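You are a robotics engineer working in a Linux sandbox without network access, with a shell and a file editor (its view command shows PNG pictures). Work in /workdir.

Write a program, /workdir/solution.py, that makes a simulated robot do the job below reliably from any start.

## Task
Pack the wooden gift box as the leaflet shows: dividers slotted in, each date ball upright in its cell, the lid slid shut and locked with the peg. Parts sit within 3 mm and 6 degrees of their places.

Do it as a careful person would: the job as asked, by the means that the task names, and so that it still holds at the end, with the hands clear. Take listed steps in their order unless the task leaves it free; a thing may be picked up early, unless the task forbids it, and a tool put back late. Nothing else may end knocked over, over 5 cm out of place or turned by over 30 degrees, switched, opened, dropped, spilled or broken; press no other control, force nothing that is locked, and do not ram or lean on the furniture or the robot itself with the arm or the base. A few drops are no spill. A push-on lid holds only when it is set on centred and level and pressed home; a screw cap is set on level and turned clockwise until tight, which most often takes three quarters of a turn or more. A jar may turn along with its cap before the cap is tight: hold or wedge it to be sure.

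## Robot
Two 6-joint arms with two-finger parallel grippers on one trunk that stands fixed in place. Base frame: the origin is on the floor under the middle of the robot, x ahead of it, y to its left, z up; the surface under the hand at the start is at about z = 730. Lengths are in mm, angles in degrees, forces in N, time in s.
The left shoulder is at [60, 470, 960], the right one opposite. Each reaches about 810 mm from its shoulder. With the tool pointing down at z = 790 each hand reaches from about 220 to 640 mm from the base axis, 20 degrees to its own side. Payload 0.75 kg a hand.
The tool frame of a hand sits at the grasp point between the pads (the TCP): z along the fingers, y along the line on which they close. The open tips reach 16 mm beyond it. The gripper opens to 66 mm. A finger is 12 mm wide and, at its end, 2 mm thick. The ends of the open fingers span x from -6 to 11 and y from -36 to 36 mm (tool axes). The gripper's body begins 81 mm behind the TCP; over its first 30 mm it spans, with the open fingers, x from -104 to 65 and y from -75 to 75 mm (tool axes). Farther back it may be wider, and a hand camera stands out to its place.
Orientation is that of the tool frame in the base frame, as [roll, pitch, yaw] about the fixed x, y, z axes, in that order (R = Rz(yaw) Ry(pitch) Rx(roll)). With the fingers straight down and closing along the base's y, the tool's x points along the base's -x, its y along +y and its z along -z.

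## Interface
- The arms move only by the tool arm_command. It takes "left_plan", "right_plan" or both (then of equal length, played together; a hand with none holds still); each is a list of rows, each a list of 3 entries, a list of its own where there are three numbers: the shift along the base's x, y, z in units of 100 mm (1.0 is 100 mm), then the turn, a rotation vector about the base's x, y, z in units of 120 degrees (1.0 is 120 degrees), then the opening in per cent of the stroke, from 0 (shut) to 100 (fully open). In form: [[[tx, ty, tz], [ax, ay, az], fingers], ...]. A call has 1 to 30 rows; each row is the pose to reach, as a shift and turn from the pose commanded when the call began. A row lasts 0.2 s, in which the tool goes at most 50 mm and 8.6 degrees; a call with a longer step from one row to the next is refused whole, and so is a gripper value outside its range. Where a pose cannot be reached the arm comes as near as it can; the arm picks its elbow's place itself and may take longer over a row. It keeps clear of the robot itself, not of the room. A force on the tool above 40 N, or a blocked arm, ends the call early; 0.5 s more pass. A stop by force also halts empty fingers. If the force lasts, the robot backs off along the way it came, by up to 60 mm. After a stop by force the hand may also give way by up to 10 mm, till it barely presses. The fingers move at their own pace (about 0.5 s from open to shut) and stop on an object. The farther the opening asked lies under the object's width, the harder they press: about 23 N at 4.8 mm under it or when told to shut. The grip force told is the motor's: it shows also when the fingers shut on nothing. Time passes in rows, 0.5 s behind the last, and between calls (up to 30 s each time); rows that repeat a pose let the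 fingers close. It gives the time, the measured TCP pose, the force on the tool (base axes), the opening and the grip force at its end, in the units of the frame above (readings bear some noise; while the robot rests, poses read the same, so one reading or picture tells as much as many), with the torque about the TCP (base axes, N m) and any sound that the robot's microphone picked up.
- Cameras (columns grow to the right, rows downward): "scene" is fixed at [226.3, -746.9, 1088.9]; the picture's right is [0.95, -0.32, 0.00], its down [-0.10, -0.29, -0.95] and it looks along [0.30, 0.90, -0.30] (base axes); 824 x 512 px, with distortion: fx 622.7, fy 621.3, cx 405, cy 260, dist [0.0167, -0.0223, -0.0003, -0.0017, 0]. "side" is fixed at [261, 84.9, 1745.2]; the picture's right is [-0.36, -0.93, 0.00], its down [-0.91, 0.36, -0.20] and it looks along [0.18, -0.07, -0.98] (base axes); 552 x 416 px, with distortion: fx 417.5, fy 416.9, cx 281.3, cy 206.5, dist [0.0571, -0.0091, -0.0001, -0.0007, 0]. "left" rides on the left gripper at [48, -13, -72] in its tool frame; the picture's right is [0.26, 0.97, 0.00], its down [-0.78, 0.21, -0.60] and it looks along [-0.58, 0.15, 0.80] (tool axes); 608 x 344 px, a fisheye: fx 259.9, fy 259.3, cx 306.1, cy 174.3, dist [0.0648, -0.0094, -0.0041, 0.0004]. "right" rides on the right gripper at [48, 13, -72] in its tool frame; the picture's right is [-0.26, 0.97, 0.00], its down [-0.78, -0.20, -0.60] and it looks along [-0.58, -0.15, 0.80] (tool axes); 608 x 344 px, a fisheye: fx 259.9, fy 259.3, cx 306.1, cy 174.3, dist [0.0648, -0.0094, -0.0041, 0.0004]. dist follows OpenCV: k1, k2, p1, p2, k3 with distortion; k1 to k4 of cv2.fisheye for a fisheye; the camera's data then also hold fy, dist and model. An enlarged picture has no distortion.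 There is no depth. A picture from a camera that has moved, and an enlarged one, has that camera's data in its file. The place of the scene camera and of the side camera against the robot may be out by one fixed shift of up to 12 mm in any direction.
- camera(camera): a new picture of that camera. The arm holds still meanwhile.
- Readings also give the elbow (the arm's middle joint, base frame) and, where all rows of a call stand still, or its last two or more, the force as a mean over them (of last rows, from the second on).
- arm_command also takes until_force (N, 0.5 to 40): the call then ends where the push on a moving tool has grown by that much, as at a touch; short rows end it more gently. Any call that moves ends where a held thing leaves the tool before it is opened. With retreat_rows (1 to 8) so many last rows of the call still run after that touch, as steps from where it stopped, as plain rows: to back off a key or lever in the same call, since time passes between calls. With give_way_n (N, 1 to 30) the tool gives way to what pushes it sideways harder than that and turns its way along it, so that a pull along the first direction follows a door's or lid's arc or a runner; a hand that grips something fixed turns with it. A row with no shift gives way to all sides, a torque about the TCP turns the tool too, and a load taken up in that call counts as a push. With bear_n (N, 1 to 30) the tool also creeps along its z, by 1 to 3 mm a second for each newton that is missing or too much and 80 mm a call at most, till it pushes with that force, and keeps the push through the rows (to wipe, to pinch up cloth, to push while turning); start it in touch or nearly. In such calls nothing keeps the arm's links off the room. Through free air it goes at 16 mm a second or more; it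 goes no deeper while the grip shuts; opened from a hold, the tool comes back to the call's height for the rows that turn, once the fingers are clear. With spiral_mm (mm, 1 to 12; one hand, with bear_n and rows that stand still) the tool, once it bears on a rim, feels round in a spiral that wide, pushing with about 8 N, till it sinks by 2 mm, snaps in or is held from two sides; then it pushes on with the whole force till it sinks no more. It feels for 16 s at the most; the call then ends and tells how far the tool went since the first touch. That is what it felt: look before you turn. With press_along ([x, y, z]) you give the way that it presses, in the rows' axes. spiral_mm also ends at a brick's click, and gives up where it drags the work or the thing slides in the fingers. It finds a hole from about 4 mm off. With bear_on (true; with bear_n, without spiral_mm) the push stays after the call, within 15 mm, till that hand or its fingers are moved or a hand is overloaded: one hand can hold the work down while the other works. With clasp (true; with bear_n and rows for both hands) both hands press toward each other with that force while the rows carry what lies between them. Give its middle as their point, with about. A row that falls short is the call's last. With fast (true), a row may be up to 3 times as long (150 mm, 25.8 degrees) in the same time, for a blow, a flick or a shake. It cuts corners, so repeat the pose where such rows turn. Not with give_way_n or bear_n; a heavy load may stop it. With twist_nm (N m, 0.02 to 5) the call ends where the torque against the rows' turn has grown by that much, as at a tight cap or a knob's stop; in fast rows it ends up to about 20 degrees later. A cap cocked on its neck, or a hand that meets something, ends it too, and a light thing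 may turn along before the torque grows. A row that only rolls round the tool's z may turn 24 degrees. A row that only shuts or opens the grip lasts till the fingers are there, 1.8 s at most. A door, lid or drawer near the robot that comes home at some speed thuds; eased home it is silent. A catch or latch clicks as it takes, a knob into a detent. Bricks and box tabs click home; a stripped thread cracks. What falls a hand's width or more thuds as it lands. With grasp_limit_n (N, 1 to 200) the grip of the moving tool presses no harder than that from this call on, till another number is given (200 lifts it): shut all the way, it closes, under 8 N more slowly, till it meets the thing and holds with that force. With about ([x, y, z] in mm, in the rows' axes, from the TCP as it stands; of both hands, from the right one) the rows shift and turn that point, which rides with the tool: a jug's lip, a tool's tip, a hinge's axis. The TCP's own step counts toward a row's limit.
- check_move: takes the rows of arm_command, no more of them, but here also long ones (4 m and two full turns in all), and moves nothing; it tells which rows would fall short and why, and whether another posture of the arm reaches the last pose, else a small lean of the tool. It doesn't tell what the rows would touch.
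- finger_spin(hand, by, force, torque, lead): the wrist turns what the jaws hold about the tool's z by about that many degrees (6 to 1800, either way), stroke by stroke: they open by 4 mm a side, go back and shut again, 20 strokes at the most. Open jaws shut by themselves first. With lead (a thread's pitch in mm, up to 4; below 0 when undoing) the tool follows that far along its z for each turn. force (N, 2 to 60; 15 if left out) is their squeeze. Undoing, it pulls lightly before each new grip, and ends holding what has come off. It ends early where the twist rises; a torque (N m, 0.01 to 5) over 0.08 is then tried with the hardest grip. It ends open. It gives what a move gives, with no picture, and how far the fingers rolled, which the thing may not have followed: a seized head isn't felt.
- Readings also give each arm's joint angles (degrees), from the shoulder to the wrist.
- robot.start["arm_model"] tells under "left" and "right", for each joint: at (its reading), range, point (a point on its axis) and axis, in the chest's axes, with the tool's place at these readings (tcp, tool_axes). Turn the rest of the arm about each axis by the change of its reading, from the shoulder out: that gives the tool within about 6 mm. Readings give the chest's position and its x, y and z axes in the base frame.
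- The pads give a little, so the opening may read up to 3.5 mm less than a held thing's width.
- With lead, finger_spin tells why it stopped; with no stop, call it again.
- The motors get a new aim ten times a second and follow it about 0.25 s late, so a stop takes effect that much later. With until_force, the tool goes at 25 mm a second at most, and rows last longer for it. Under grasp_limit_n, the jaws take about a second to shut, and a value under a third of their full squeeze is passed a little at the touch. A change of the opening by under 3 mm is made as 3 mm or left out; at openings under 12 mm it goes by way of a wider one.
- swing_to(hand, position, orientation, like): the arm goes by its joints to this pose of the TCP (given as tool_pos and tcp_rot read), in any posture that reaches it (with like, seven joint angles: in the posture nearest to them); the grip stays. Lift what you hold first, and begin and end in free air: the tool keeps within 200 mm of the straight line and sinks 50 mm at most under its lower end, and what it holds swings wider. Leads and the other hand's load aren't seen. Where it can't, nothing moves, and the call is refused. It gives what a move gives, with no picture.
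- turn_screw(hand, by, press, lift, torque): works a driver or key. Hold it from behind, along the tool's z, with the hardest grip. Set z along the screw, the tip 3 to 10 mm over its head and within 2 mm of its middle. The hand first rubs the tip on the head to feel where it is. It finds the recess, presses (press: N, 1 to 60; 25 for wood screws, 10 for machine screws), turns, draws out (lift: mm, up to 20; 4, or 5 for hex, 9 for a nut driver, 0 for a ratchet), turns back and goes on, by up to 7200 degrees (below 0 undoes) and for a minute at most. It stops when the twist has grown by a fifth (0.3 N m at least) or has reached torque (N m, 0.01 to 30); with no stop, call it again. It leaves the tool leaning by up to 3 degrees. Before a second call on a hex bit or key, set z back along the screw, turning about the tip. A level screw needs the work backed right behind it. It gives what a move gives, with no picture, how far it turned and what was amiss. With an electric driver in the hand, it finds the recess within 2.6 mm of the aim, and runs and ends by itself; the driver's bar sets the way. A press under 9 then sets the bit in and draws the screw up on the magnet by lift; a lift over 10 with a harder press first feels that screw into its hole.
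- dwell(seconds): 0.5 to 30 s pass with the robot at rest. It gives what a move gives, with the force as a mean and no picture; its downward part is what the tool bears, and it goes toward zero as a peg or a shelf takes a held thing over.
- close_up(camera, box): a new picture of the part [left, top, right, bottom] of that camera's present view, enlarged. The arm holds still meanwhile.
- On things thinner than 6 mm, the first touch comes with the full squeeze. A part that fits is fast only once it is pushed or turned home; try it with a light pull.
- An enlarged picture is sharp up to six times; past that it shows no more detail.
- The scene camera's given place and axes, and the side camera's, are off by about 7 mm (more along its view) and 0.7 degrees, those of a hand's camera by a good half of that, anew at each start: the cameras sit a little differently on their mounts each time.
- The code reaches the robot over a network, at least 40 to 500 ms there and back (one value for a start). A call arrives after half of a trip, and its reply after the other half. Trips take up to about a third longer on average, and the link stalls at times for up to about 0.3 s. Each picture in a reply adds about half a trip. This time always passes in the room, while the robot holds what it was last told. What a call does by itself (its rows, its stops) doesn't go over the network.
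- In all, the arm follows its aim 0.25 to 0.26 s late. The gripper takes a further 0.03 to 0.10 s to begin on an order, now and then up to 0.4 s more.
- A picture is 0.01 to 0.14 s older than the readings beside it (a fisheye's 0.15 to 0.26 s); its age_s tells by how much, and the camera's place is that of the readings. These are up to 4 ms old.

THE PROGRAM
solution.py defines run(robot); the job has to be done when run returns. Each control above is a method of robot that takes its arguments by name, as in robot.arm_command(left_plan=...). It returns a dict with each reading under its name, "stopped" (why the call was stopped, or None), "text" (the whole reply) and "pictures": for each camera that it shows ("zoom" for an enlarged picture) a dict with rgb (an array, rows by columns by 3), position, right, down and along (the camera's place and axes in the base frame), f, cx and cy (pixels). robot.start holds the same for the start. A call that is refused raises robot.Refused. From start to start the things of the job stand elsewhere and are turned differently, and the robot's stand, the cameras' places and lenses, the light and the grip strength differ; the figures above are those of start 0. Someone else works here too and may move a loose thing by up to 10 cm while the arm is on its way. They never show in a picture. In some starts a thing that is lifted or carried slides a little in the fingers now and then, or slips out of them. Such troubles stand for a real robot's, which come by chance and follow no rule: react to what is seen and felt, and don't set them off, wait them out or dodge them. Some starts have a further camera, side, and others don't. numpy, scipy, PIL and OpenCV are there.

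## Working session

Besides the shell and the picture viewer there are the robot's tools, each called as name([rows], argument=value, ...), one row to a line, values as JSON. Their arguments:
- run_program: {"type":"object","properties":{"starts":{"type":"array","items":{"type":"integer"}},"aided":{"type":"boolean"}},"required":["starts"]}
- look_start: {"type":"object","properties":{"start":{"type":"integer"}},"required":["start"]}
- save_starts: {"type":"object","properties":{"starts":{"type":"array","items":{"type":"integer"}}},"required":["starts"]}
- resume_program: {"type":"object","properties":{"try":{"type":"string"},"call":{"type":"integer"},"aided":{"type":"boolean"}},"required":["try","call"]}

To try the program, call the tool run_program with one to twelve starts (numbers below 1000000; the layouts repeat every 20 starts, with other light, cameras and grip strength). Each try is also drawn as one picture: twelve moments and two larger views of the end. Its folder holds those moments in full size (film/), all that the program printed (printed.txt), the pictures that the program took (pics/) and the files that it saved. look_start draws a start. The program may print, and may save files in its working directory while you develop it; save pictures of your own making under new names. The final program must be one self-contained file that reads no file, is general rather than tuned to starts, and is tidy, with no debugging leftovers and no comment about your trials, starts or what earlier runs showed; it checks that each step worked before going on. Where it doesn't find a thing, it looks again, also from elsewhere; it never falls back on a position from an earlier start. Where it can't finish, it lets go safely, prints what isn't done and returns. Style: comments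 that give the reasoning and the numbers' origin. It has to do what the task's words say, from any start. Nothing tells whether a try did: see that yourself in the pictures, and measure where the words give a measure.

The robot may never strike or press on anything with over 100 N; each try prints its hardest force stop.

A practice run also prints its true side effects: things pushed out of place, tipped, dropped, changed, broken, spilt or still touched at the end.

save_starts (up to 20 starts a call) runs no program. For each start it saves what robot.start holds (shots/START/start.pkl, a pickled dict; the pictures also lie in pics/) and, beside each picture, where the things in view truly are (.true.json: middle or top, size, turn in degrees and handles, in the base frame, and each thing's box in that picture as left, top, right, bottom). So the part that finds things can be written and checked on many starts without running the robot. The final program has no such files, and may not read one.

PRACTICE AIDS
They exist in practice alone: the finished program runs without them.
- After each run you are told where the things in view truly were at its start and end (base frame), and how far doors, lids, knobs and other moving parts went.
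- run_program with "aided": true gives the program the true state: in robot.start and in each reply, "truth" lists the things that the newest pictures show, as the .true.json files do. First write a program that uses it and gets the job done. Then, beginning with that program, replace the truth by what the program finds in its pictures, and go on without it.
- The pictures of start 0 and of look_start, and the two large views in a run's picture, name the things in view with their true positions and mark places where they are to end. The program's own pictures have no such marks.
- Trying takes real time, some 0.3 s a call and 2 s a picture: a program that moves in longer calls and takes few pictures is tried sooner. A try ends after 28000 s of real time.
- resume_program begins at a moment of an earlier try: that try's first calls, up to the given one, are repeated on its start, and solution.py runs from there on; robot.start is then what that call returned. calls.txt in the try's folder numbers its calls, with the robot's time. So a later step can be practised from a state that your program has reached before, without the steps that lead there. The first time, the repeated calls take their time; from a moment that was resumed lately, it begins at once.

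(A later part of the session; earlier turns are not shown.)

```bash
cd /workdir && cat src/c_shapes.py src/e_find.py src/z_run.py
```

```text
# ---------------------------------------------------------------- the things

# The box's frame lies on the table under the middle of the inside: x toward the far wall, y toward
# the sill, the low wall that the lid comes in over. The dividers' slots are cut into birch liners.
INSIDE_X, INSIDE_Y = 82.0, 91.0
FLOOR_Z, LINER_Z, SILL_Z, RIM_Z = 6.0, 30.0, 46.0, 55.0
SLOT_X, SLOT_Y = 26.5, 29.5


def box_blocks():
    """The empty box as it looks: its rounded edges show about 0.7 mm lower than the faces lie."""
    x, y, liner, slot = 81.7, 90.8, 3.6, 1.9
    blocks = [((-91, 91), (-99.9, 105.1), (0, 5), WALNUT),
              ((liner - x, x - liner), (liner - y, y - liner), (5, 5.9), FELT),
              ((-91, 91), (-99.9, -y), (0, 54.2), WALNUT),
              ((-91, 91), (y, 105.1), (0, 45.3), WALNUT)]
    for s in (-1, 1):
        blocks += [((s * x, s * 91), (-99.9, 89.5), (0, 54.2), WALNUT),
                   ((s * 86, s * 91), (89.5, 105.1), (0, 49.2), WALNUT)]
        for span in ((-x, -SLOT_X - slot), (slot - SLOT_X, SLOT_X - slot), (SLOT_X + slot, x)):
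            blocks.append((span, (s * (y - liner), s * y), (5.9, 29.3), BIRCH))
        for span in ((-y, -SLOT_Y - slot), (slot - SLOT_Y, SLOT_Y - slot), (SLOT_Y + slot, y)):
            blocks.append(((s * (x - liner), s * x), span, (5.9, 29.3), BIRCH))
    return blocks


def pale_tops(blocks):
    """Pale skins for the tops of liners and dividers: the clearest lines in a packed box."""
    return [(xs, ys, (max(zs), max(zs) + 0.05), PALE) for xs, ys, zs, material in blocks
            if material == BIRCH and max(zs) > LINER_Z - 1]


class FingerOutline:
    """The three straight edges of each finger's outline as its own camera sees them (tool frame).

    Their ends, as (x, y beyond the pad, z), are fitted to pictures of the fingers at several openings.
    """

    def __init__(self, opening):
        lines = [((9.1, 1.3, 16), (15.2, 15.3, -15), 24), ((9.1, 0.1, 16), (-0.8, 0.1, 16), 10),
                 ((-0.8, 0.1, 16), (-7.8, 2.0, -4), 24)]
        points, along, inside = [], [], []
        for side, (start, end, count) in itertools.product((-1, 1), lines):
            start, end, middle = (np.array([start, end, (4, 3, 0)]) + (0, opening / 2, 0)) * (1, side, 1)
            points += list(start + np.outer(np.linspace(0.1, 0.92, count), end - start))
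            along += [unit(end - start)] * count
            inside += [middle] * count
        self.points, self.along, self.inside = np.array(points), np.array(along), np.array(inside)

    def edges(self, view, pose, others=()):
        pixels = view.pixels(put(pose, self.points))
        ahead = view.pixels(put(pose, self.points + 0.1 * self.along))
        normals = unit(ahead - pixels)[:, ::-1] * (1, -1)
        outward = pixels - view.pixels(put(pose, self.inside))
        normals *= np.sign((normals * outward).sum(1))[:, None]
        step = COLOURS[TABLE] - np.log([53.0, 53.0, 54.0])  # wood against the fingers' grey
        return self.points, pixels, normals, np.tile(step, (len(pixels), 1))


def finger_points(opening):
    """Points on the outer edges of both wedge-shaped fingers, from the tips 45 mm back (tool frame)."""
    return np.array([(x, side * (opening / 2 + 1.6 + 0.45 * back), 16 - back)
                     for back in np.arange(0, 46, 1.5) for side in (-1, 1)
                     for x in (-0.8 - 0.42 * back, 9.1 + 0.22 * back)])


def hand_shape(opening):
    """The fingers as stacks of blocks, 1 mm larger than their outline: what they may hide."""
    sections = [(10.3 + 0.2 * back, 2.3 + 0.45 * back, (14 - back, 18 - back)) for back in range(1, 32, 4)]
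    sections += [(15.5, 24, (-30, -15)), (22, 24, (-81, -30))]
    return Shape("hand", [((max(0.35 * zs[0] - 7.6, -25), front),
                           (side * (opening / 2 - 0.7), side * (opening / 2 + thick)), zs, ANY)
                          for side in (-1, 1) for front, thick, zs in sections])


# A divider's frame lies in the middle of its lower edge, x along it.
DIVIDER_HEIGHT = 24.0


def divider_blocks(long):
    """A 3 mm board with two 4 mm notches: from the top in a long one, from below in a short one."""
    half, notch, solid = (90.5, SLOT_Y, (0, 12)) if long else (81.5, SLOT_X, (12, 24))
    spans = (-half, -notch - 2), (2 - notch, notch - 2), (notch + 2, half)
    return ([(span, (-1.5, 1.5), (0, 24), BIRCH) for span in spans]
            + [((x - 2, x + 2), (-1.5, 1.5), solid, BIRCH) for x in (-notch, notch)])


def divider_shape(long):
    return Shape("long divider" if long else "short divider", divider_blocks(long), WALNUT, spacing=1.5)


# A ball's frame lies under the middle of its paper cup, a peg's at its tip.
BALL_MIDDLE, BALL_RADIUS, CUP_RIM = 17.0, 15.9, 14.5
PEG_NECK, PEG_TOP = 26.0, 40.0
NAMES = {COCONUT: "coconut ball", PISTACHIO: "pistachio ball", COCOA: "cocoa ball"}


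class Ball(Round):
    """A date ball in its paper cup. Crumbs and flutes blur its outline; a third of it has to show."""

    def __init__(self, flavour):
        dome = [(BALL_MIDDLE + BALL_RADIUS * np.sin(a), BALL_RADIUS * np.cos(a))
                for a in np.radians(np.arange(-30, 90, 6))]
        super().__init__(NAMES[flavour], [[(0, 11.5), (CUP_RIM, 17.2)], dome], flavour, least=0.33)

    def cast(self, eye, rays):
        """It hides what a sphere just large enough for ball and cup would."""
        middle = np.array([0, 0, 15.5]) - eye
        nearest = rays @ middle
        inside = 18.5 ** 2 - middle @ middle + nearest ** 2
        hit = (inside > 0) & (nearest > 0)
        return np.where(hit, ANY, self.ground), np.where(hit, nearest - np.sqrt(np.abs(inside)), 1e5)


def peg_shape(sunk):
    """The peg, standing that deep in a hole. Brass mirrors the wood, which blurs half its outline."""
    head = [(PEG_NECK, 4), (PEG_NECK + 2, 7), (PEG_TOP - 2, 7), (PEG_TOP, 5)]
    shaft = [(sunk, 2.4), (PEG_NECK, 2.4)]
    return Round("peg", [head, shaft] if sunk < PEG_NECK else [head], BRASS, least=0.4)


PEG = peg_shape(0)

# The lid's frame is the box's, when the lid is shut.
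PANE_TOP, BAR_TOP, BAR_Y, NOSE_Y = 49.0, 60.0, 98.0, -94.0
HOLE = shift(-53.3, BAR_Y, BAR_TOP)
PEG_HOME = HOLE @ shift(z=-PEG_NECK)
BAR = (-81, 81), (91, 105), (SILL_Z, BAR_TOP)


def gold_line(width):
    """The line round the lid's window in twelve blocks; width(middle, across) gives each its width."""
    blocks = []
    for side, part in itertools.product((-1, 1), (-1, 0, 1)):
        for middle, across, length in (((76 * side, 50 * part, PANE_TOP), np.array([1, 0, 0]), 50),
                                       ((47 * part, 80.5 * side, PANE_TOP), np.array([0, 1, 0]), 47)):
            size = width(middle, across) * across + length * across[[1, 0, 2]] + (0, 0, 0.05)
            blocks.append((*zip(middle - size / 2, middle + size / 2), GOLD))
    return blocks


class Lid(Shape):
    """The lid is clear and shows by its gold line. Its handle, a walnut bar, only hides things."""

    def __init__(self):
        super().__init__("lid", [(*BAR, ANY)], WALNUT, least=0.45, fewest=18)

    def edges(self, view, pose, others=()):
        def width(middle, across):
            """The line is 2.4 mm wide; the picture's blur, of about 4 pixels, adds in quadrature."""
            along = across[[1, 0, 2]]
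            here, aside, ahead = view.pixels(put(pose, [middle, middle + across, middle + along]))
            pixels_per_mm = abs(np.linalg.det([unit(ahead - here), aside - here]))
            return np.hypot(2.4, 4 / max(pixels_per_mm, 0.5))

        return Shape(self.name, [(*BAR, ANY)] + gold_line(width), WALNUT).edges(view, pose, others)


LID = Lid()


# ---------------------------------------------------------------- finding things

TABLE_Z = 730.0
TRAY_Z = TABLE_Z + 10  # top of the balls' tray and of the board that the dividers stand on


def find_box(view, shape, shut=False):
    """Look for the box anywhere in a view: by its felt, the one broad yellow patch, or by its lid."""
    if shut:
        return view.fit(shape, find_lid(view, [TABLE_Z + PANE_TOP]).pose, slack(2, 2, 0.5, 1))
    colour, usable, places = view.map(TABLE_Z + 15, view.middle(TABLE_Z), 260, 2.0)
    red, green, blue = np.moveaxis(np.log(colour), -1, 0)
    yellow = 2 * green - red - blue
    # Felt lies about 0.6 above any of the woods in this measure, whatever the camera's tint.
    felt = usable & (yellow > np.median(yellow[usable]) + 0.3)
    felt = cv2.morphologyEx(felt.astype(np.uint8), cv2.MORPH_OPEN, np.ones((3, 3), np.uint8))
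    felt = cv2.morphologyEx(felt, cv2.MORPH_CLOSE, np.ones((13, 13), np.uint8))
    # The felt is about 150 by 170 mm; what a finger hides counts neither for nor against a place.
    score = cv2.blur(np.where(felt, 1.0, -1.0 * usable), (85, 75), borderType=cv2.BORDER_CONSTANT)
    x, y, _ = places[score >= score.max() - 0.02].mean(0)
    best = Fit(np.eye(4))
    # The walls hide a strip of the felt, and the arm isn't calibrated yet: hence the wide slack.
    for aside, angle in itertools.product((0, -20, 20), (0, -12, 12, -24, 24)):
        guess = shift(x, y + aside, TABLE_Z) @ turn(z=angle)
        best = better(best, view.fit(shape, guess, slack(12, 10, 3.5, 5)))
        if best.share > 0.78 and best.count > 250:
            break
    return best


def read_top_edge(view, pose):
    """From a pale line along pose's x: where its middle is, whether it is long, and whether gold."""
    ticks = np.arange(-140.0, 141)
    lines = np.stack(np.meshgrid(ticks, [0, -12, 12], [DIVIDER_HEIGHT - 0.5]), -1)[:, :, 0]
    pixels = view.pixels(put(inv(view.pose) @ pose, lines))
    top, one, other = np.log(view.sample(view.colour, pixels))
    # Birch is about 1 above walnut in the logarithm of green.
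    pale = (np.clip(top - np.minimum(one, other), 0, 0.7)[:, 1] - 0.35) * view.usable(pixels[0])
    off = np.abs(ticks[95:-95, None] - ticks)
    # A short divider's top is one pale run; a long one's is longer, and broken by its notches.
    scores = np.array([(off < 81.5) @ pale, ((off < 90.5) & (abs(off - SLOT_Y) > 2)) @ pale])
    long, index = np.unravel_index(scores.argmax(), scores.shape)
    # The lid's gold line is as long and as wide, but 0.7 of its contrast is yellow; of birch's, 0.3.
    red, green, blue = np.median((top - (one + other) / 2)[off[index] < 75], axis=0)
    return ticks[95 + index], bool(long), 2 * green - red - blue > 0.5 * green


def fit_divider(view, guess):
    """(fit, whether it is a long one) of a divider that stands along guess's x, or None."""
    # Its long edges place it sideways whatever its kind; only then can its top be read.
    guess = view.fit(divider_shape(False), guess, [0.1, 3, 1, 1, 0.3, 1.5]).pose
    along, long, gold = read_top_edge(view, guess)
    fit = view.fit(divider_shape(long), guess @ shift(along), [2, 1, 2, 1, 0.5, 0.5], enough=0.85)
    return (fit, long) if fit.share > 0.65 and fit.count > 80 and not gold else None


def find_dividers(view, middle):
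    """What fit_divider gives for the dividers that stand near middle."""
    colour, usable, places = view.map(TRAY_Z + DIVIDER_HEIGHT - 3, middle, 170)
    green = cv2.GaussianBlur(np.log(colour[..., 1]), (0, 0), 1.0)
    size = len(green)
    scores = []
    for angle in range(-30, 31, 2):
        # Turned so that a divider runs along a row, it is a pale ridge about 160 mm long.
        spin = cv2.getRotationMatrix2D((size // 2, size // 2), -angle, 1)
        turned = cv2.warpAffine(green, spin, (size, size))
        valid = cv2.warpAffine(usable.astype(np.float32), spin, (size, size))
        ridge = turned - np.maximum(np.roll(turned, 10, 0), np.roll(turned, -10, 0))
        score = cv2.blur(np.clip(ridge, -0.1, 0.4) * valid, (171, 1))
        scores.append(cv2.warpAffine(score, spin, (size, size), flags=cv2.WARP_INVERSE_MAP))
    scores = np.array(scores)
    found = []
    # A whole divider scores the ridge's cap of 0.4; one that is mostly hidden still gets a third.
    while len(found) < 4 and scores.max() > 0.12:
        index, row, col = np.unravel_index(scores.argmax(), scores.shape)
        guess = shift(*places[row, col, :2], TRAY_Z) @ turn(z=90 + 2 * index - 30)
        found += filter(None, [fit_divider(view, guess)])
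        local = np.abs(put(inv(guess), places))
        scores[:, (local[..., 0] < 170) & (local[..., 1] < 14)] = 0
    return found


def find_round(view, shape, height, radius, middle, half, others, least=0.6):
    """Fits of the round things of one kind that stand near middle, the best first.

    On the level plane at that height over the tray they show as spots of that radius, which differ
    from all their sides alike. The misfit is 0 for such a spot and 1 for plain wood.
    """
    colour, usable, places = view.map(TRAY_Z + height, middle, half, 1.5)
    colour = cv2.GaussianBlur(np.log(colour), (0, 0), radius / 6)
    step = COLOURS[shape.own] - COLOURS[BIRCH]
    misfits = []
    for angle in np.radians(np.arange(0, 360, 30)):
        by = np.rint(1.1 * radius * np.array([np.cos(angle), np.sin(angle)])).astype(int)
        error = colour - np.roll(colour, by, (0, 1)) - step
        misfits.append(np.minimum((error @ SCATTER * error).sum(2) / (step @ SCATTER @ step), 1))
    misfit = cv2.GaussianBlur(np.where(usable, np.mean(misfits, 0), 1), (0, 0), radius / 5)
    fits = []
    for _ in range(5):
        row, col = np.unravel_index(misfit.argmin(), misfit.shape)
        if misfit[row, col] > 0.6:
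            break
        guess = shift(*places[row, col, :2], TRAY_Z)
        fit = view.fit(shape, guess, slack(4, 1), others, enough=0.6)
        if fit.share > least and fit.count > 20:
            fits.append(fit)
        misfit[norm(places - places[row, col], axis=2) < 2 * radius] = 1
    return fits


# A ball stands, or has rolled onto the side of its cup, onto the cup's rim, or beyond that; the
# angles are those at which its shape rests on a plane.
ON_ITS_SIDE = 71
POSTURES = [np.eye(4)] + [turn(z=way) @ turn(y=over) for over in (ON_ITS_SIDE, 107, 131)
                          for way in range(0, 360, 10)]


def posture_misfits(view, shape, middle):
    """How far (mean square, mm) the outline of the ball round middle is from each posture's."""
    sight = middle - view.pose[:3, 3]
    angles = np.radians(np.arange(0, 360, 7.5))
    waves = np.c_[np.cos(angles), np.sin(angles), np.ones_like(angles)]
    outward = waves[:, :2] @ np.linalg.svd(sight[None])[2][1:]
    # Along each spoke the outline lies where the ball's colour (level 1) gives way to the ground's
    # (level 0). The ball's own shadow has 0.3 for the dark cocoa, and less than 0 for the others.
    ticks = np.arange(9, 29, 0.2)
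    pixels = view.pixels(put(inv(view.pose), middle + outward[:, None] * ticks[:, None]))
    colour = np.log(view.sample(view.colour, pixels))
    step = COLOURS[shape.own] - COLOURS[BIRCH]
    level = (colour - np.median(colour[:, -20:], axis=(0, 1))) @ SCATTER @ step / (step @ SCATTER @ step)
    seen = ticks[np.cumsum(level.clip(0, 1) - (0.65 if shape.own == COCOA else 0.38), 1).argmax(1)]
    # A posture's outline is the hull of the ball and of its cup, in perspective.
    cups = np.array([put(posture, shape.parts[0] - (0, 0, BALL_MIDDLE)) for posture in POSTURES])
    cups /= 1 + cups @ sight[:, None] / (sight @ sight)
    support = (cups @ outward.T).max(1).clip(BALL_RADIUS)
    expected = (support[:, None] / (outward @ outward.T).clip(0.01)).min(2)
    good = view.usable(pixels).all(1) & (abs(seen - 18) < 6)
    if good.mean() < 0.5:
        return np.zeros(len(POSTURES))
    # What a shift or a change of size would explain says nothing about the posture.
    error, waves = (expected - seen)[:, good], waves[good]
    return np.minimum((error - error @ waves @ np.linalg.pinv(waves)) ** 2, 2).mean(1)


def find_lid(view, heights):
    """Look for the lid at these heights, by its gold line: a thin, bright, yellow rectangle."""
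    best = Fit(np.eye(4))
    for height in heights:
        colour, usable, places = view.map(height, view.middle(height), 240, 1.5)
        red, green, blue = np.moveaxis(np.log(colour), -1, 0)
        gold = cv2.morphologyEx(2 * green - blue, cv2.MORPH_TOPHAT, np.ones((7, 7), np.uint8))
        gold = cv2.GaussianBlur(np.clip(gold * usable, 0, 1), (0, 0), 1.5)
        tries = []
        for angle in range(-42, 43, 3):
            corners = put(turn(z=angle), [(-76, -81, 0), (76, -81, 0), (76, 81, 0), (-76, 81, 0)])
            frame = cv2.polylines(np.zeros((161, 161), np.float32),
                                  [np.rint(80 + corners[:, 1::-1] / 1.5).astype(np.int32)], True, 1)
            score = cv2.filter2D(gold, -1, frame, borderType=cv2.BORDER_CONSTANT)
            x, y, _ = places[np.unravel_index(score.argmax(), score.shape)]
            tries.append((score.max(), x, y, angle))
        _, x, y, angle = max(tries)
        guess = shift(x, y, height) @ turn(z=angle)
        for tip in (0, -5, -10):  # a lid that has slipped may lie with its nose on the box
            fit = view.fit(LID, guess @ turn(x=tip) @ shift(z=-PANE_TOP), slack(5, 4, 2, 2))
            best = better(best, fit)
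            if best.share > 0.8 and best.count > 400:
                return best
    return best


def run(robot):
    packer = Packer(robot)
    steps = packer.steps()
    while steps and packer.persist(*steps[0]):
        steps.pop(0)
    if steps:
        packer.attempt("letting go", packer.let_go)
        print("Not done:", ", ".join(what for what, _ in steps))
```

```bash
cd /workdir && sed -n 1,480p src/f_job.py
```

```text
# ---------------------------------------------------------------- the job

# The leaflet's view from above, as (row from near to far, column from right to left).
CELLS = {COCONUT: [(1, 1), (0, 0), (-1, -1)], PISTACHIO: [(-1, 1), (0, -1), (1, 0)],
         COCOA: [(1, -1), (-1, 0), (0, 1)]}
CELL_SIZE = 2 * SLOT_X, 2 * SLOT_Y
# With the box here the right arm reaches its far left cell, and the left arm all of its slots.
WORK = shift(378, 28, TABLE_Z)
# Where a hand waits: high over its own side of the table, out of the other's way.
PARK = {"left": aim(420, 350, 920, -90), "right": aim(440, -260, 900, 10)}
# The tool's pose in a divider's frame: over its middle, the fingertips 14 mm down its faces.
DIVIDER_GRIP = shift(-3, 0, 26) @ turn(x=180)
# Within these tilts the gripper's body and its camera pass over the balls on the tray.
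TILTS = range(-20, 36, 5)
# 4 N hold a ball; from 7 N on it would keep a dent. A grip on its cup's rim reads 31 to 34 mm.
BALL_SQUEEZE, BALL_WIDTHS = 4, (28, 36)
FULL_SQUEEZE = 200  # lifts the limit


def bearing(arm, pose):
    """The heading from an arm's shoulder to a pose."""
    x, y, _ = pose[:3, 3] - arm.chain.points[1]
    return np.degrees(np.arctan2(y, x))


def divider_pose(long, side):
    """A divider's place in the box: long ones run along y, short ones along x."""
    if long:
        return shift(side * SLOT_X, 0, FLOOR_Z) @ turn(z=90)
    return shift(0, side * SLOT_Y, FLOOR_Z) @ turn(z=180)


def askew(home):
    """The wrist's turn that takes a divider's ends 8 mm off the walls, its side to the right hand."""
    return turn(z=-25 if np.isclose(heading(home), 90) else 25)


def high_end(pose):
    """The height of the higher end of a divider's lower edge."""
    return put(pose, [(-85, 0, 0), (85, 0, 0)])[:, 2].max()


def cell_pose(cell):
    """A ball's place in the box. It sinks into the felt a little."""
    return shift(*np.multiply(cell, CELL_SIZE), FLOOR_Z - 0.7)


def ball_grip(yaw, tilt, roll):
    """The tool's pose in a ball's frame: the pads' last few mm take the cup by its rim."""
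    return grasp(0, 0, CUP_RIM + 0.5, yaw, tilt, roll, depth=4)


def lid_pose(out, height, dip):
    """The lid that far out of the box, its nose that high over the sill and dipped by dip degrees."""
    return shift(0, NOSE_Y + out, SILL_Z + height) @ turn(x=dip) @ shift(0, -NOSE_Y, -SILL_Z)


class Packer:
    """The job's steps, with what they have achieved so far. Each can be begun again after trouble."""

    def __init__(self, robot):
        self.robot = robot
        self.arms = self.left, self.right = Arm(robot, "left"), Arm(robot, "right")
        self.box = None  # its pose
        self.blocks = []  # its model
        self.build(box_blocks())
        self.balls = {}  # cell: (shape, pose in the box)
        self.vacant = []  # places that balls were taken from
        self.calibrated = False
        self.slotted = False  # the present divider stands between the walls
        self.shut = False
        self.pegged = False  # the peg has been let go in the lid's hole

    # -------- shared means

    def build(self, blocks):
        """Add to the box's model what has become a part of it."""
        self.blocks = self.blocks + blocks
        self.box_shape = Shape("box", self.blocks, fewest=45)

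    def packed(self):
        return [(shape, self.box @ at) for shape, at in self.balls.values()]

    def bare_box(self):
        return [(self.box_shape, self.box)]

    def around(self):
        """The box and the balls in it: what may stand before or behind another thing."""
        return self.bare_box() + self.packed()

    def see_box(self, view, off, others=()):
        """Update the box's pose as this camera in this posture sees it; it may be off by off mm.

        It stands on the table, so only the calibration's rest of error lifts or tips it.
        """
        self.box = view.locate(self.box_shape, upright(self.box, TABLE_Z), slack(off, 1.5, 0.5, 0.6 * off),
                               self.packed() + list(others), wider=[3, 3, 1, 1, 1, 3])

    def see_load(self, arm, view, doubt, others=()):
        """The pose of what an arm holds. Twice the doubt off, it has slid in the fingers."""
        pose = view.locate(arm.load, arm.pose @ arm.held, doubt, others)
        if np.abs(gap(inv(arm.held) @ inv(arm.pose) @ pose, np.eye(4)) / doubt).max() > 2:
            arm.held = inv(arm.pose) @ pose
        return pose

    def search(self, arm, what, spots, find):
        """Look from one spot after another till find gives something."""
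        arm.asked = STROKE
        for spot in filter(arm.reaches, spots):
            arm.move(spot)
            found = find()
            if found is not None:
                return found
        raise Trouble(f"no {what} is to be seen")

    def fits(self, arm, tool):
        """Whether the arm reaches a pose outside the box, with its open fingers 3 mm clear of that."""
        points = put(inv(self.box) @ tool, finger_points(52))
        return not (np.abs(points) < (94, 108, RIM_Z + 3)).all(1).any() and arm.reaches(tool)

    def facing(self, arm, place, grip):
        """A round thing may be taken at any yaw: its pose, turned to suit the arm, or None."""
        poses = (shift(*place[:3, 3]) @ turn(z=bearing(arm, place) + aside - heading(grip @ DOWN))
                 for aside in (0, 20, 40, -20, 60))
        return next((pose for pose in poses if self.fits(arm, pose @ grip)), None)

    def take(self, arm, shape, place, grip, doubt, opening, widths, squeeze=FULL_SQUEEZE, others=()):
        """Come down on a thing seen at place and grip it; two looks on the way show if it was moved.

        grip is the tool's pose in the thing's frame, widths the openings that a good grip reads.
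        """
        arm.asked = max(opening, 52)  # wide, so that the camera sees between the fingers
        arm.move(shift(z=45) @ place @ grip)
        place = arm.look(put(place @ grip, TIPS)).locate(shape, place, doubt, others)
        arm.asked = opening
        arm.move(place @ grip, pace=12)
        arm.settle(place @ grip, 0.8, 1)
        now = arm.peer().locate(shape, place, 0.4 * doubt, others)
        if norm(gap(now @ grip, arm.pose)[:3]) > 4:  # under half a pad's width
            raise Trouble(f"the {shape.name} doesn't stand between the fingers")
        arm.grip(0, grasp_limit_n=squeeze)
        if not widths[0] < arm.opening < widths[1]:
            arm.grip(opening)
            raise Trouble(f"the fingers didn't get the {shape.name}")
        arm.load, arm.held, arm.source, arm.slipped = shape, inv(arm.pose) @ now, now, False

    # -------- the box

    def calibrate(self):
        """Find the box, and with it the faults of cameras and joints, from seven sides."""
        left, right = self.arms
        # Here the fingers show against the wood, and a swing makes each arm's command known.
        left.swing(aim(440, 110, 950, 0, -10))
        right.swing(aim(420, -300, 900))
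        for arm in self.arms:
            if not arm.calibrate_eye():
                arm.rise(-40)
                arm.calibrate_eye()
        sightings = []

        def note(arm, fit):
            sightings.append((arm, arm.angles, inv(arm.pose) @ fit.pose, fit.spread))
            self.box = calibrate_joints(self.arms, sightings, self.box)

        def find(arm):
            fit = find_box(arm.look(), self.box_shape)
            return fit if fit.share > 0.7 and fit.count > 200 else None

        def go_round(arm, spots):
            """Views with unlike yaws and tilts tell the joints' offsets from one another."""
            for spot in spots:
                arm.move(shift(*self.box[:3, 3]) @ spot)
                fit = arm.look().fit(self.box_shape, self.box, slack(6, 3, 1, 2))
                if fit.share < 0.7:
                    raise Trouble("the box isn't seen well")
                note(arm, fit)
            arm.move(PARK[arm.side])

        spots = (aim(420, 105, 930, -45), aim(440, 110, 950, 0, -10), aim(470, 170, 930, -90),
                 aim(400, 30, 930, -60))
        fit = self.search(left, "box", spots, partial(find, left))
        self.box = upright(fit.pose, TABLE_Z)
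        note(left, fit)
        go_round(left, [aim(-110, 60, 170, -25), aim(-70, 30, 130, -90, 15), aim(-20, 150, 150, -80)])
        spots = (shift(*self.box[:3, 3]) @ aim(-110, y, 170, 45, 10) for y in (-130, -90, -170))
        note(right, self.search(right, "box", spots, partial(find, right)))
        go_round(right, [aim(-130, -50, 130, 10, 25), aim(-30, -140, 130, 90, 20)])
        self.build(pale_tops(self.blocks))
        self.calibrated = True

    def free_arm(self):
        return self.right if self.left.load else self.left

    def find_box_again(self):
        arm = self.free_arm()

        def find():
            view = arm.look()
            fit = view.fit(self.box_shape, self.box, slack(5, 3, 0.5, 3), self.packed())
            if fit.share < 0.65:
                fit = find_box(view, self.box_shape, self.shut)
            return fit.pose if fit.share > 0.55 and fit.count > 150 else None

        spots = [WORK @ aim(x, arm.sign * y, 180, arm.sign * yaw)
                 for x, y, yaw in ((22, 110, -90), (102, 130, -90), (2, 60, -30))]
        self.box = self.search(arm, "box", spots, find)

    def drag_box(self, goal):
        """Slide the box over the table, held by its near wall (9 mm thick) above the liner."""
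        arm = self.free_arm()
        grips = (grasp(-INSIDE_X - 4.5, 0, LINER_Z + 9, -90 * arm.sign, tilt) for tilt in range(5, 36, 5))
        grip = next((g for g in grips if arm.reaches(self.box @ g) and arm.reaches(goal @ g)), None)
        if grip is None:
            raise Trouble("the box is out of reach")
        arm.asked = 26
        arm.move(self.box @ shift(z=45) @ grip)
        self.see_box(arm.look(), 4)
        arm.move(self.box @ grip, pace=12)
        arm.settle(self.box @ grip, 1.5, 1)
        arm.grip(0, grasp_limit_n=FULL_SQUEEZE)
        if not 3 < arm.opening < 11:
            arm.grip(26)
            raise Trouble("the fingers didn't get the box's wall")
        # The arm trails its command by some mm under the drag.
        beyond = shift(*(5 * unit(goal[:3, 3] - self.box[:3, 3]))) @ goal
        arm.move(beyond @ inv(upright(self.box, TABLE_Z)) @ arm.pose, pace=8, free=False)
        self.box = goal
        arm.grip(26)
        arm.rise(60)
        arm.asked = STROKE
        arm.move(goal @ aim(0, 130 * arm.sign, 160, -90 * arm.sign))
        self.see_box(arm.look(), 5)

    def fetch_box(self):
        for _ in range(3):
            error = gap(self.box, WORK)
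            # So much the arms' reach has to spare at the farthest cell and slot.
            if abs(error[0]) < 16 and abs(error[1]) < 11 and abs(error[5]) < 5:
                return
            self.drag_box(WORK)
        raise Trouble("the box doesn't come to where both arms reach it")

    # -------- dividers

    def grip_divider(self, shape, place):
        """The opening of 22 mm passes between dividers that stand 32 mm apart."""
        arm = self.left
        self.take(arm, shape, place, DIVIDER_GRIP, slack(3, 2, 0.5, 1), 22, (0.8, 5), others=self.around())
        # The shut fingers have brought it into their middle plane.
        slid = gap(DIVIDER_GRIP @ arm.held, np.eye(4))
        arm.held = inv(DIVIDER_GRIP) @ step_pose(slid * (1, 0, 1, 0, 1, 0))

    def take_divider(self, long):
        arm, shape = self.left, divider_shape(long)

        def find():
            under = (*arm.pose[:2, 3], TRAY_Z + DIVIDER_HEIGHT)
            found = find_dividers(arm.look(under), under)
            # A finger may hide an end or the notches, so the kind is told again from right above.
            for fit, _ in sorted(found, key=lambda one: (one[1] != long, -one[0].count)):
                arm.move(upright(fit.pose, TRAY_Z) @ shift(55, 0, 125) @ turn(x=180))
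                closer = fit_divider(arm.look(put(fit.pose, (20, 0, DIVIDER_HEIGHT))), fit.pose)
                if closer and closer[1] == long:
                    return closer[0].pose
            return None

        # Over the left side of the table, tilted back so that the fingers hide less of it.
        spots = aim(370, 330, 910, -90, -10), aim(420, 310, 930, -90, -10), aim(340, 350, 930, -80, -5)
        self.grip_divider(shape, upright(self.search(arm, shape.name, spots, find), TRAY_Z))
        arm.rise(70)

    def see_held_divider(self, home, low=True, slid=1):
        """The held divider's pose in the frame of its place in the box, from both hands' cameras.

        Its own hand's camera looks along it and sees only a stub: that tells the place sideways
        and the heading. The other one sees its side: the place lengthwise, height and pitch.
        slid scales how far it may have slid between the pads.
        """
        arm, helper = self.arms
        view = arm.look(put(arm.pose, (20, -8, 16)))
        own = arm.pose @ arm.held
        if low:
            # From this near too little of the box shows to tell its lean; that stays as last seen.
            self.box = view.locate(self.box_shape, self.box, slack(1.5, 0.2, 0.02, 1), [(arm.load, own)])
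        else:
            self.see_box(view, 3, [(arm.load, own)])
        fit = view.fit(arm.load, own, [0.5, 0.2, 0.7, 0.2, 0.5, 0.15], self.around())
        own = fit.pose if arm.load.shown_by(fit) else own
        view = helper.look(put(self.box, (0, 0, 35)), 240)
        view.hands.append((hand_shape(arm.opening), arm.pose))
        box = view.locate(self.box_shape, upright(self.box), slack(3, 2, 0.5, 0.7), [(arm.load, own)])
        link = self.box @ inv(box)  # the two arms' errors differ; the box is common to both
        doubt = [2, 0.03, 2.5 * slid, 0.1, 1.5 * slid, 0.03]
        now = link @ view.locate(arm.load, inv(link) @ own, doubt, [(self.box_shape, box)])
        arm.held = inv(arm.pose) @ now
        return inv(self.box @ home) @ now

    def lower_divider(self, home):
        """Bring the divider from over the rim to between the walls, 4 mm over its slots.

        It is only 1 mm shorter than the box is wide. So it goes down askew, and only the wrist,
        which moves smoothly, turns it straight.
        """
        arm, low = self.left, DIVIDER_HEIGHT + 4

        def tool(height):
            return self.box @ home @ shift(z=height) @ inv(arm.held) @ askew(home)

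        arm.move(tool(64))
        self.see_held_divider(home, low=False, slid=1.5)
        arm.settle(tool(60), 1.5, 3)
        arm.move(tool(low + 3), pace=10)
        for _ in range(7):
            arm.settle(tool(low), 0.3, 1.6, 2)
            self.see_held_divider(home)
            straight = inv(self.box @ home) @ arm.pose @ inv(askew(home)) @ arm.held
            along, aside, height, _, pitch, _ = np.abs(gap(straight, shift(z=low)))
            height += 1.5 * pitch  # a degree of pitch lowers an end by 1.5 mm
            if along < 0.6 and aside < 1.5 and height < 2.6:
                break
        # The soft arm and the loose box give way by 2 mm.
        if along > 2 or height > 4:
            raise Trouble("the divider doesn't go down between the walls")
        self.slotted = True
        arm.move(arm.pose @ inv(askew(home)), free=False)

    def line_up_divider(self, home, aside, height):
        """Steer the divider between the walls till it is level and that far aside and up."""
        arm, inside = self.left, height < DIVIDER_HEIGHT
        for _ in range(8):
            now = self.see_held_divider(home)
            error = np.abs(gap(now, shift(0, aside, height)))
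            # A degree of heading shifts the ends by 1.5 mm; the slots have 0.5 mm of play a side.
            miss = 0 if inside else error[1] + 1.5 * error[5]
            if (miss < 0.65 and error[2] < 2.2 and error[4] < 1) or miss > 10:
                break
            # Lengthwise the walls have it now; to pull against them would only drag the box.
            arm.settle(self.box @ home @ shift(now[0, 3], aside, height) @ inv(arm.held), 0.15, 2, 1)
        if miss > 2:
            raise Trouble("the divider doesn't line up with its slots")

    def drop_divider(self, home):
        """Let the divider drop from 3 mm over its slots; the fingers stay round it till it is in."""
        arm = self.left
        shape = arm.load
        try:
            # The measure may be off by as much as the slots' play, so after a miss the aim varies.
            for aside in (0, 0, 0.7, -0.7, 1.4, -1.4):
                self.line_up_divider(home, aside, DIVIDER_HEIGHT + 3)
                arm.release(12)
                arm.grip(0)
                # Fingers that shut on nothing tell that it has dropped.
                if arm.opening < 0.8:
                    return
                arm.load, arm.held = shape, arm.held @ shift(z=-6)
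                if high_end(self.see_held_divider(home, slid=2)) < DIVIDER_HEIGHT - 3:
                    return
            raise Trouble("the divider doesn't drop into its slots")
        except Trouble:
            # Drawn straight up between the walls it might wedge and lift the box.
            if arm.load:
                arm.move(self.box @ home @ shift(z=DIVIDER_HEIGHT + 4) @ inv(arm.held), free=False)
                arm.move(arm.pose @ askew(home), free=False)
                self.slotted = False
            raise

    def see_divider(self, shape, home):
        """The pose of a divider that is in or on its slots, in the frame of its place."""
        arm = self.left
        arm.asked = STROKE
        arm.move(self.box @ aim(-60, 70, 130, -45))  # over a corner, both kinds show their sides
        view = arm.look(put(self.box, (0, 0, 20)), 260)
        self.see_box(view, 2, [(shape, self.box @ home)])
        best = Fit(self.box)
        for out in (0, 0.5, 1):  # the farther out of its slots, the less they guide it
            if best.share < 0.75:
                prior = self.box @ home @ shift(z=out * DIVIDER_HEIGHT)
                doubt = [0.5, 0.5 + 2 * out, 5, 1, 2, 0.3 + out]
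                best = better(best, view.fit(shape, prior, doubt, self.around()))
        if not shape.shown_by(best):
            raise Trouble(f"the {shape.name} isn't seen in the box")
        return inv(self.box @ home) @ best.pose

    def add_divider(self, long, side):
        arm, helper = self.arms
        shape, home = divider_shape(long), divider_pose(long, side)
        helper.asked = STROKE
        helper.move(self.box @ aim(-150, -190, 140, 57, 15))  # clear of the other hand's body
        if not self.slotted:
            if not arm.load:
                self.take_divider(long)
            self.lower_divider(home)
            self.drop_divider(home)
        for last in (False, False, False, True):
            if arm.opening < 12:
                arm.release(12)
                arm.rise(45)
            seat = self.see_divider(shape, home)
            if high_end(seat) < 2.5:  # 3 mm are allowed
                break
            if last:
                raise Trouble("the divider doesn't go home")
            # When one end drops 3 degrees ahead of the other, it wedges between the walls.
            self.grip_divider(shape, self.box @ home @ seat)
            if high_end(seat) < DIVIDER_HEIGHT - 2:
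                self.line_up_divider(home, 0, 4)
            else:
                self.drop_divider(home)
        self.slotted = False
        # Like the liners, it looks a little lower than it is.
        corners = (put(home, np.array(block[:3]).T).round(3) for block in divider_blocks(long))
        blocks = [(*np.minimum(pair, (np.inf, np.inf, LINER_Z - 0.4)).T, BIRCH) for pair in corners]
        self.build(blocks + pale_tops(blocks))

    # -------- balls outside the box

    def see_ball(self, shape, place):
        """The pose of a ball that stands or lies near place, from two sides; None if it has gone."""
        arm, misfits, view = self.right, 0, None
        for side in (-45, 45):
            over = shift(*place[:3, 3]) @ turn(z=bearing(arm, place))
            spot = next(filter(arm.reaches, (over @ aim(5, side, 85, 0, tilt) for tilt in (5, 20, 35))), None)
            if spot is not None:
                arm.move(spot)
                view = arm.look(put(place, (0, 0, BALL_MIDDLE)))
                place = view.fit(shape, place, slack(7, 4), self.around()).pose
                misfits += posture_misfits(view, shape, put(place, (0, 0, BALL_MIDDLE)))
        if view is None:
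            return None
        # The right posture leads by 0.2 or more. Only a fallen ball lies, so standing gets half of that.
        misfits[0] -= 0.1
        place = shift(*put(place, (0, 0, BALL_MIDDLE))) @ POSTURES[misfits.argmin()] @ shift(z=-BALL_MIDDLE)
        fit = view.fit(shape, place, slack(3, 3), self.around())
        return fit.pose if fit.share > 0.45 else None

    def find_ball(self, shape):
        """The pose of the nearest such ball outside the box."""
        arm = self.right

        def find():
            # The outline of a standing ball fits only a third of one that lies.
            found = find_round(arm.look(), shape, 18, 16.5, arm.pose[:2, 3], 240, self.around(), least=0.3)
            places = [fit.pose for fit in found if np.abs((inv(self.box) @ fit.pose)[:2, 3]).max() > 105]
            places.sort(key=lambda place: norm(place[:3, 3] - arm.chain.points[1]))
            poses = (self.see_ball(shape, place) for place in places)
            return next((pose for pose in poses if pose is not None), None)

        # Over the right side of the table, then farther and farther round it.
        spots = [aim(x, y, 895, yaw, tilt) for x, y, yaw, tilt in
                 ((450, -215, 10, 0), (520, -215, 10, 0), (430, -150, 10, 0), (430, -310, 20, 0),
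                  (540, -290, 20, 0), (340, -230, 10, 0), (560, -20, 45, 20), (500, -400, 10, 0))]
        return self.search(arm, shape.name, spots, find)

    def lift_ball(self, shape, place, grip):
        """Take a ball, lift it over the box's rim, and see how it sits in the fingers."""
        arm = self.right
        self.take(arm, shape, place, grip, slack(4, 3), 52, BALL_WIDTHS, BALL_SQUEEZE)
        self.vacant.append(put(place, (0, 0, BALL_MIDDLE)) - (0, 0, BALL_MIDDLE))
        arm.rise(58)
        arm.held = inv(arm.pose) @ arm.peer().locate(shape, arm.pose @ arm.held, slack(2, 1))

    def righting_grip(self, place):
        """The grip on a ball from which tilting the hand brings it nearest to upright."""
        rim = put(place, (0, 0, CUP_RIM))
        grips = [inv(place) @ grasp(*rim, yaw, tilt, depth=5)
                 for yaw in range(-60, 150, 10) for tilt in TILTS]
        grips.sort(key=lambda grip: min(lean(aim(0, 0, 0, 0, tilt) @ inv(grip)) for tilt in TILTS))
        for grip in grips:
            if self.fits(self.right, place @ grip):
                return grip
        raise Trouble("the ball is out of reach")

    def stand_ball(self):
        """Set the held ball on a vacant place: upright, or else on its side for a second round.

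        From a lean of under 34 degrees its weight is still over the cup's foot, and rights it.
        """
        arm, options, places = self.right, [], enumerate(self.vacant)
```

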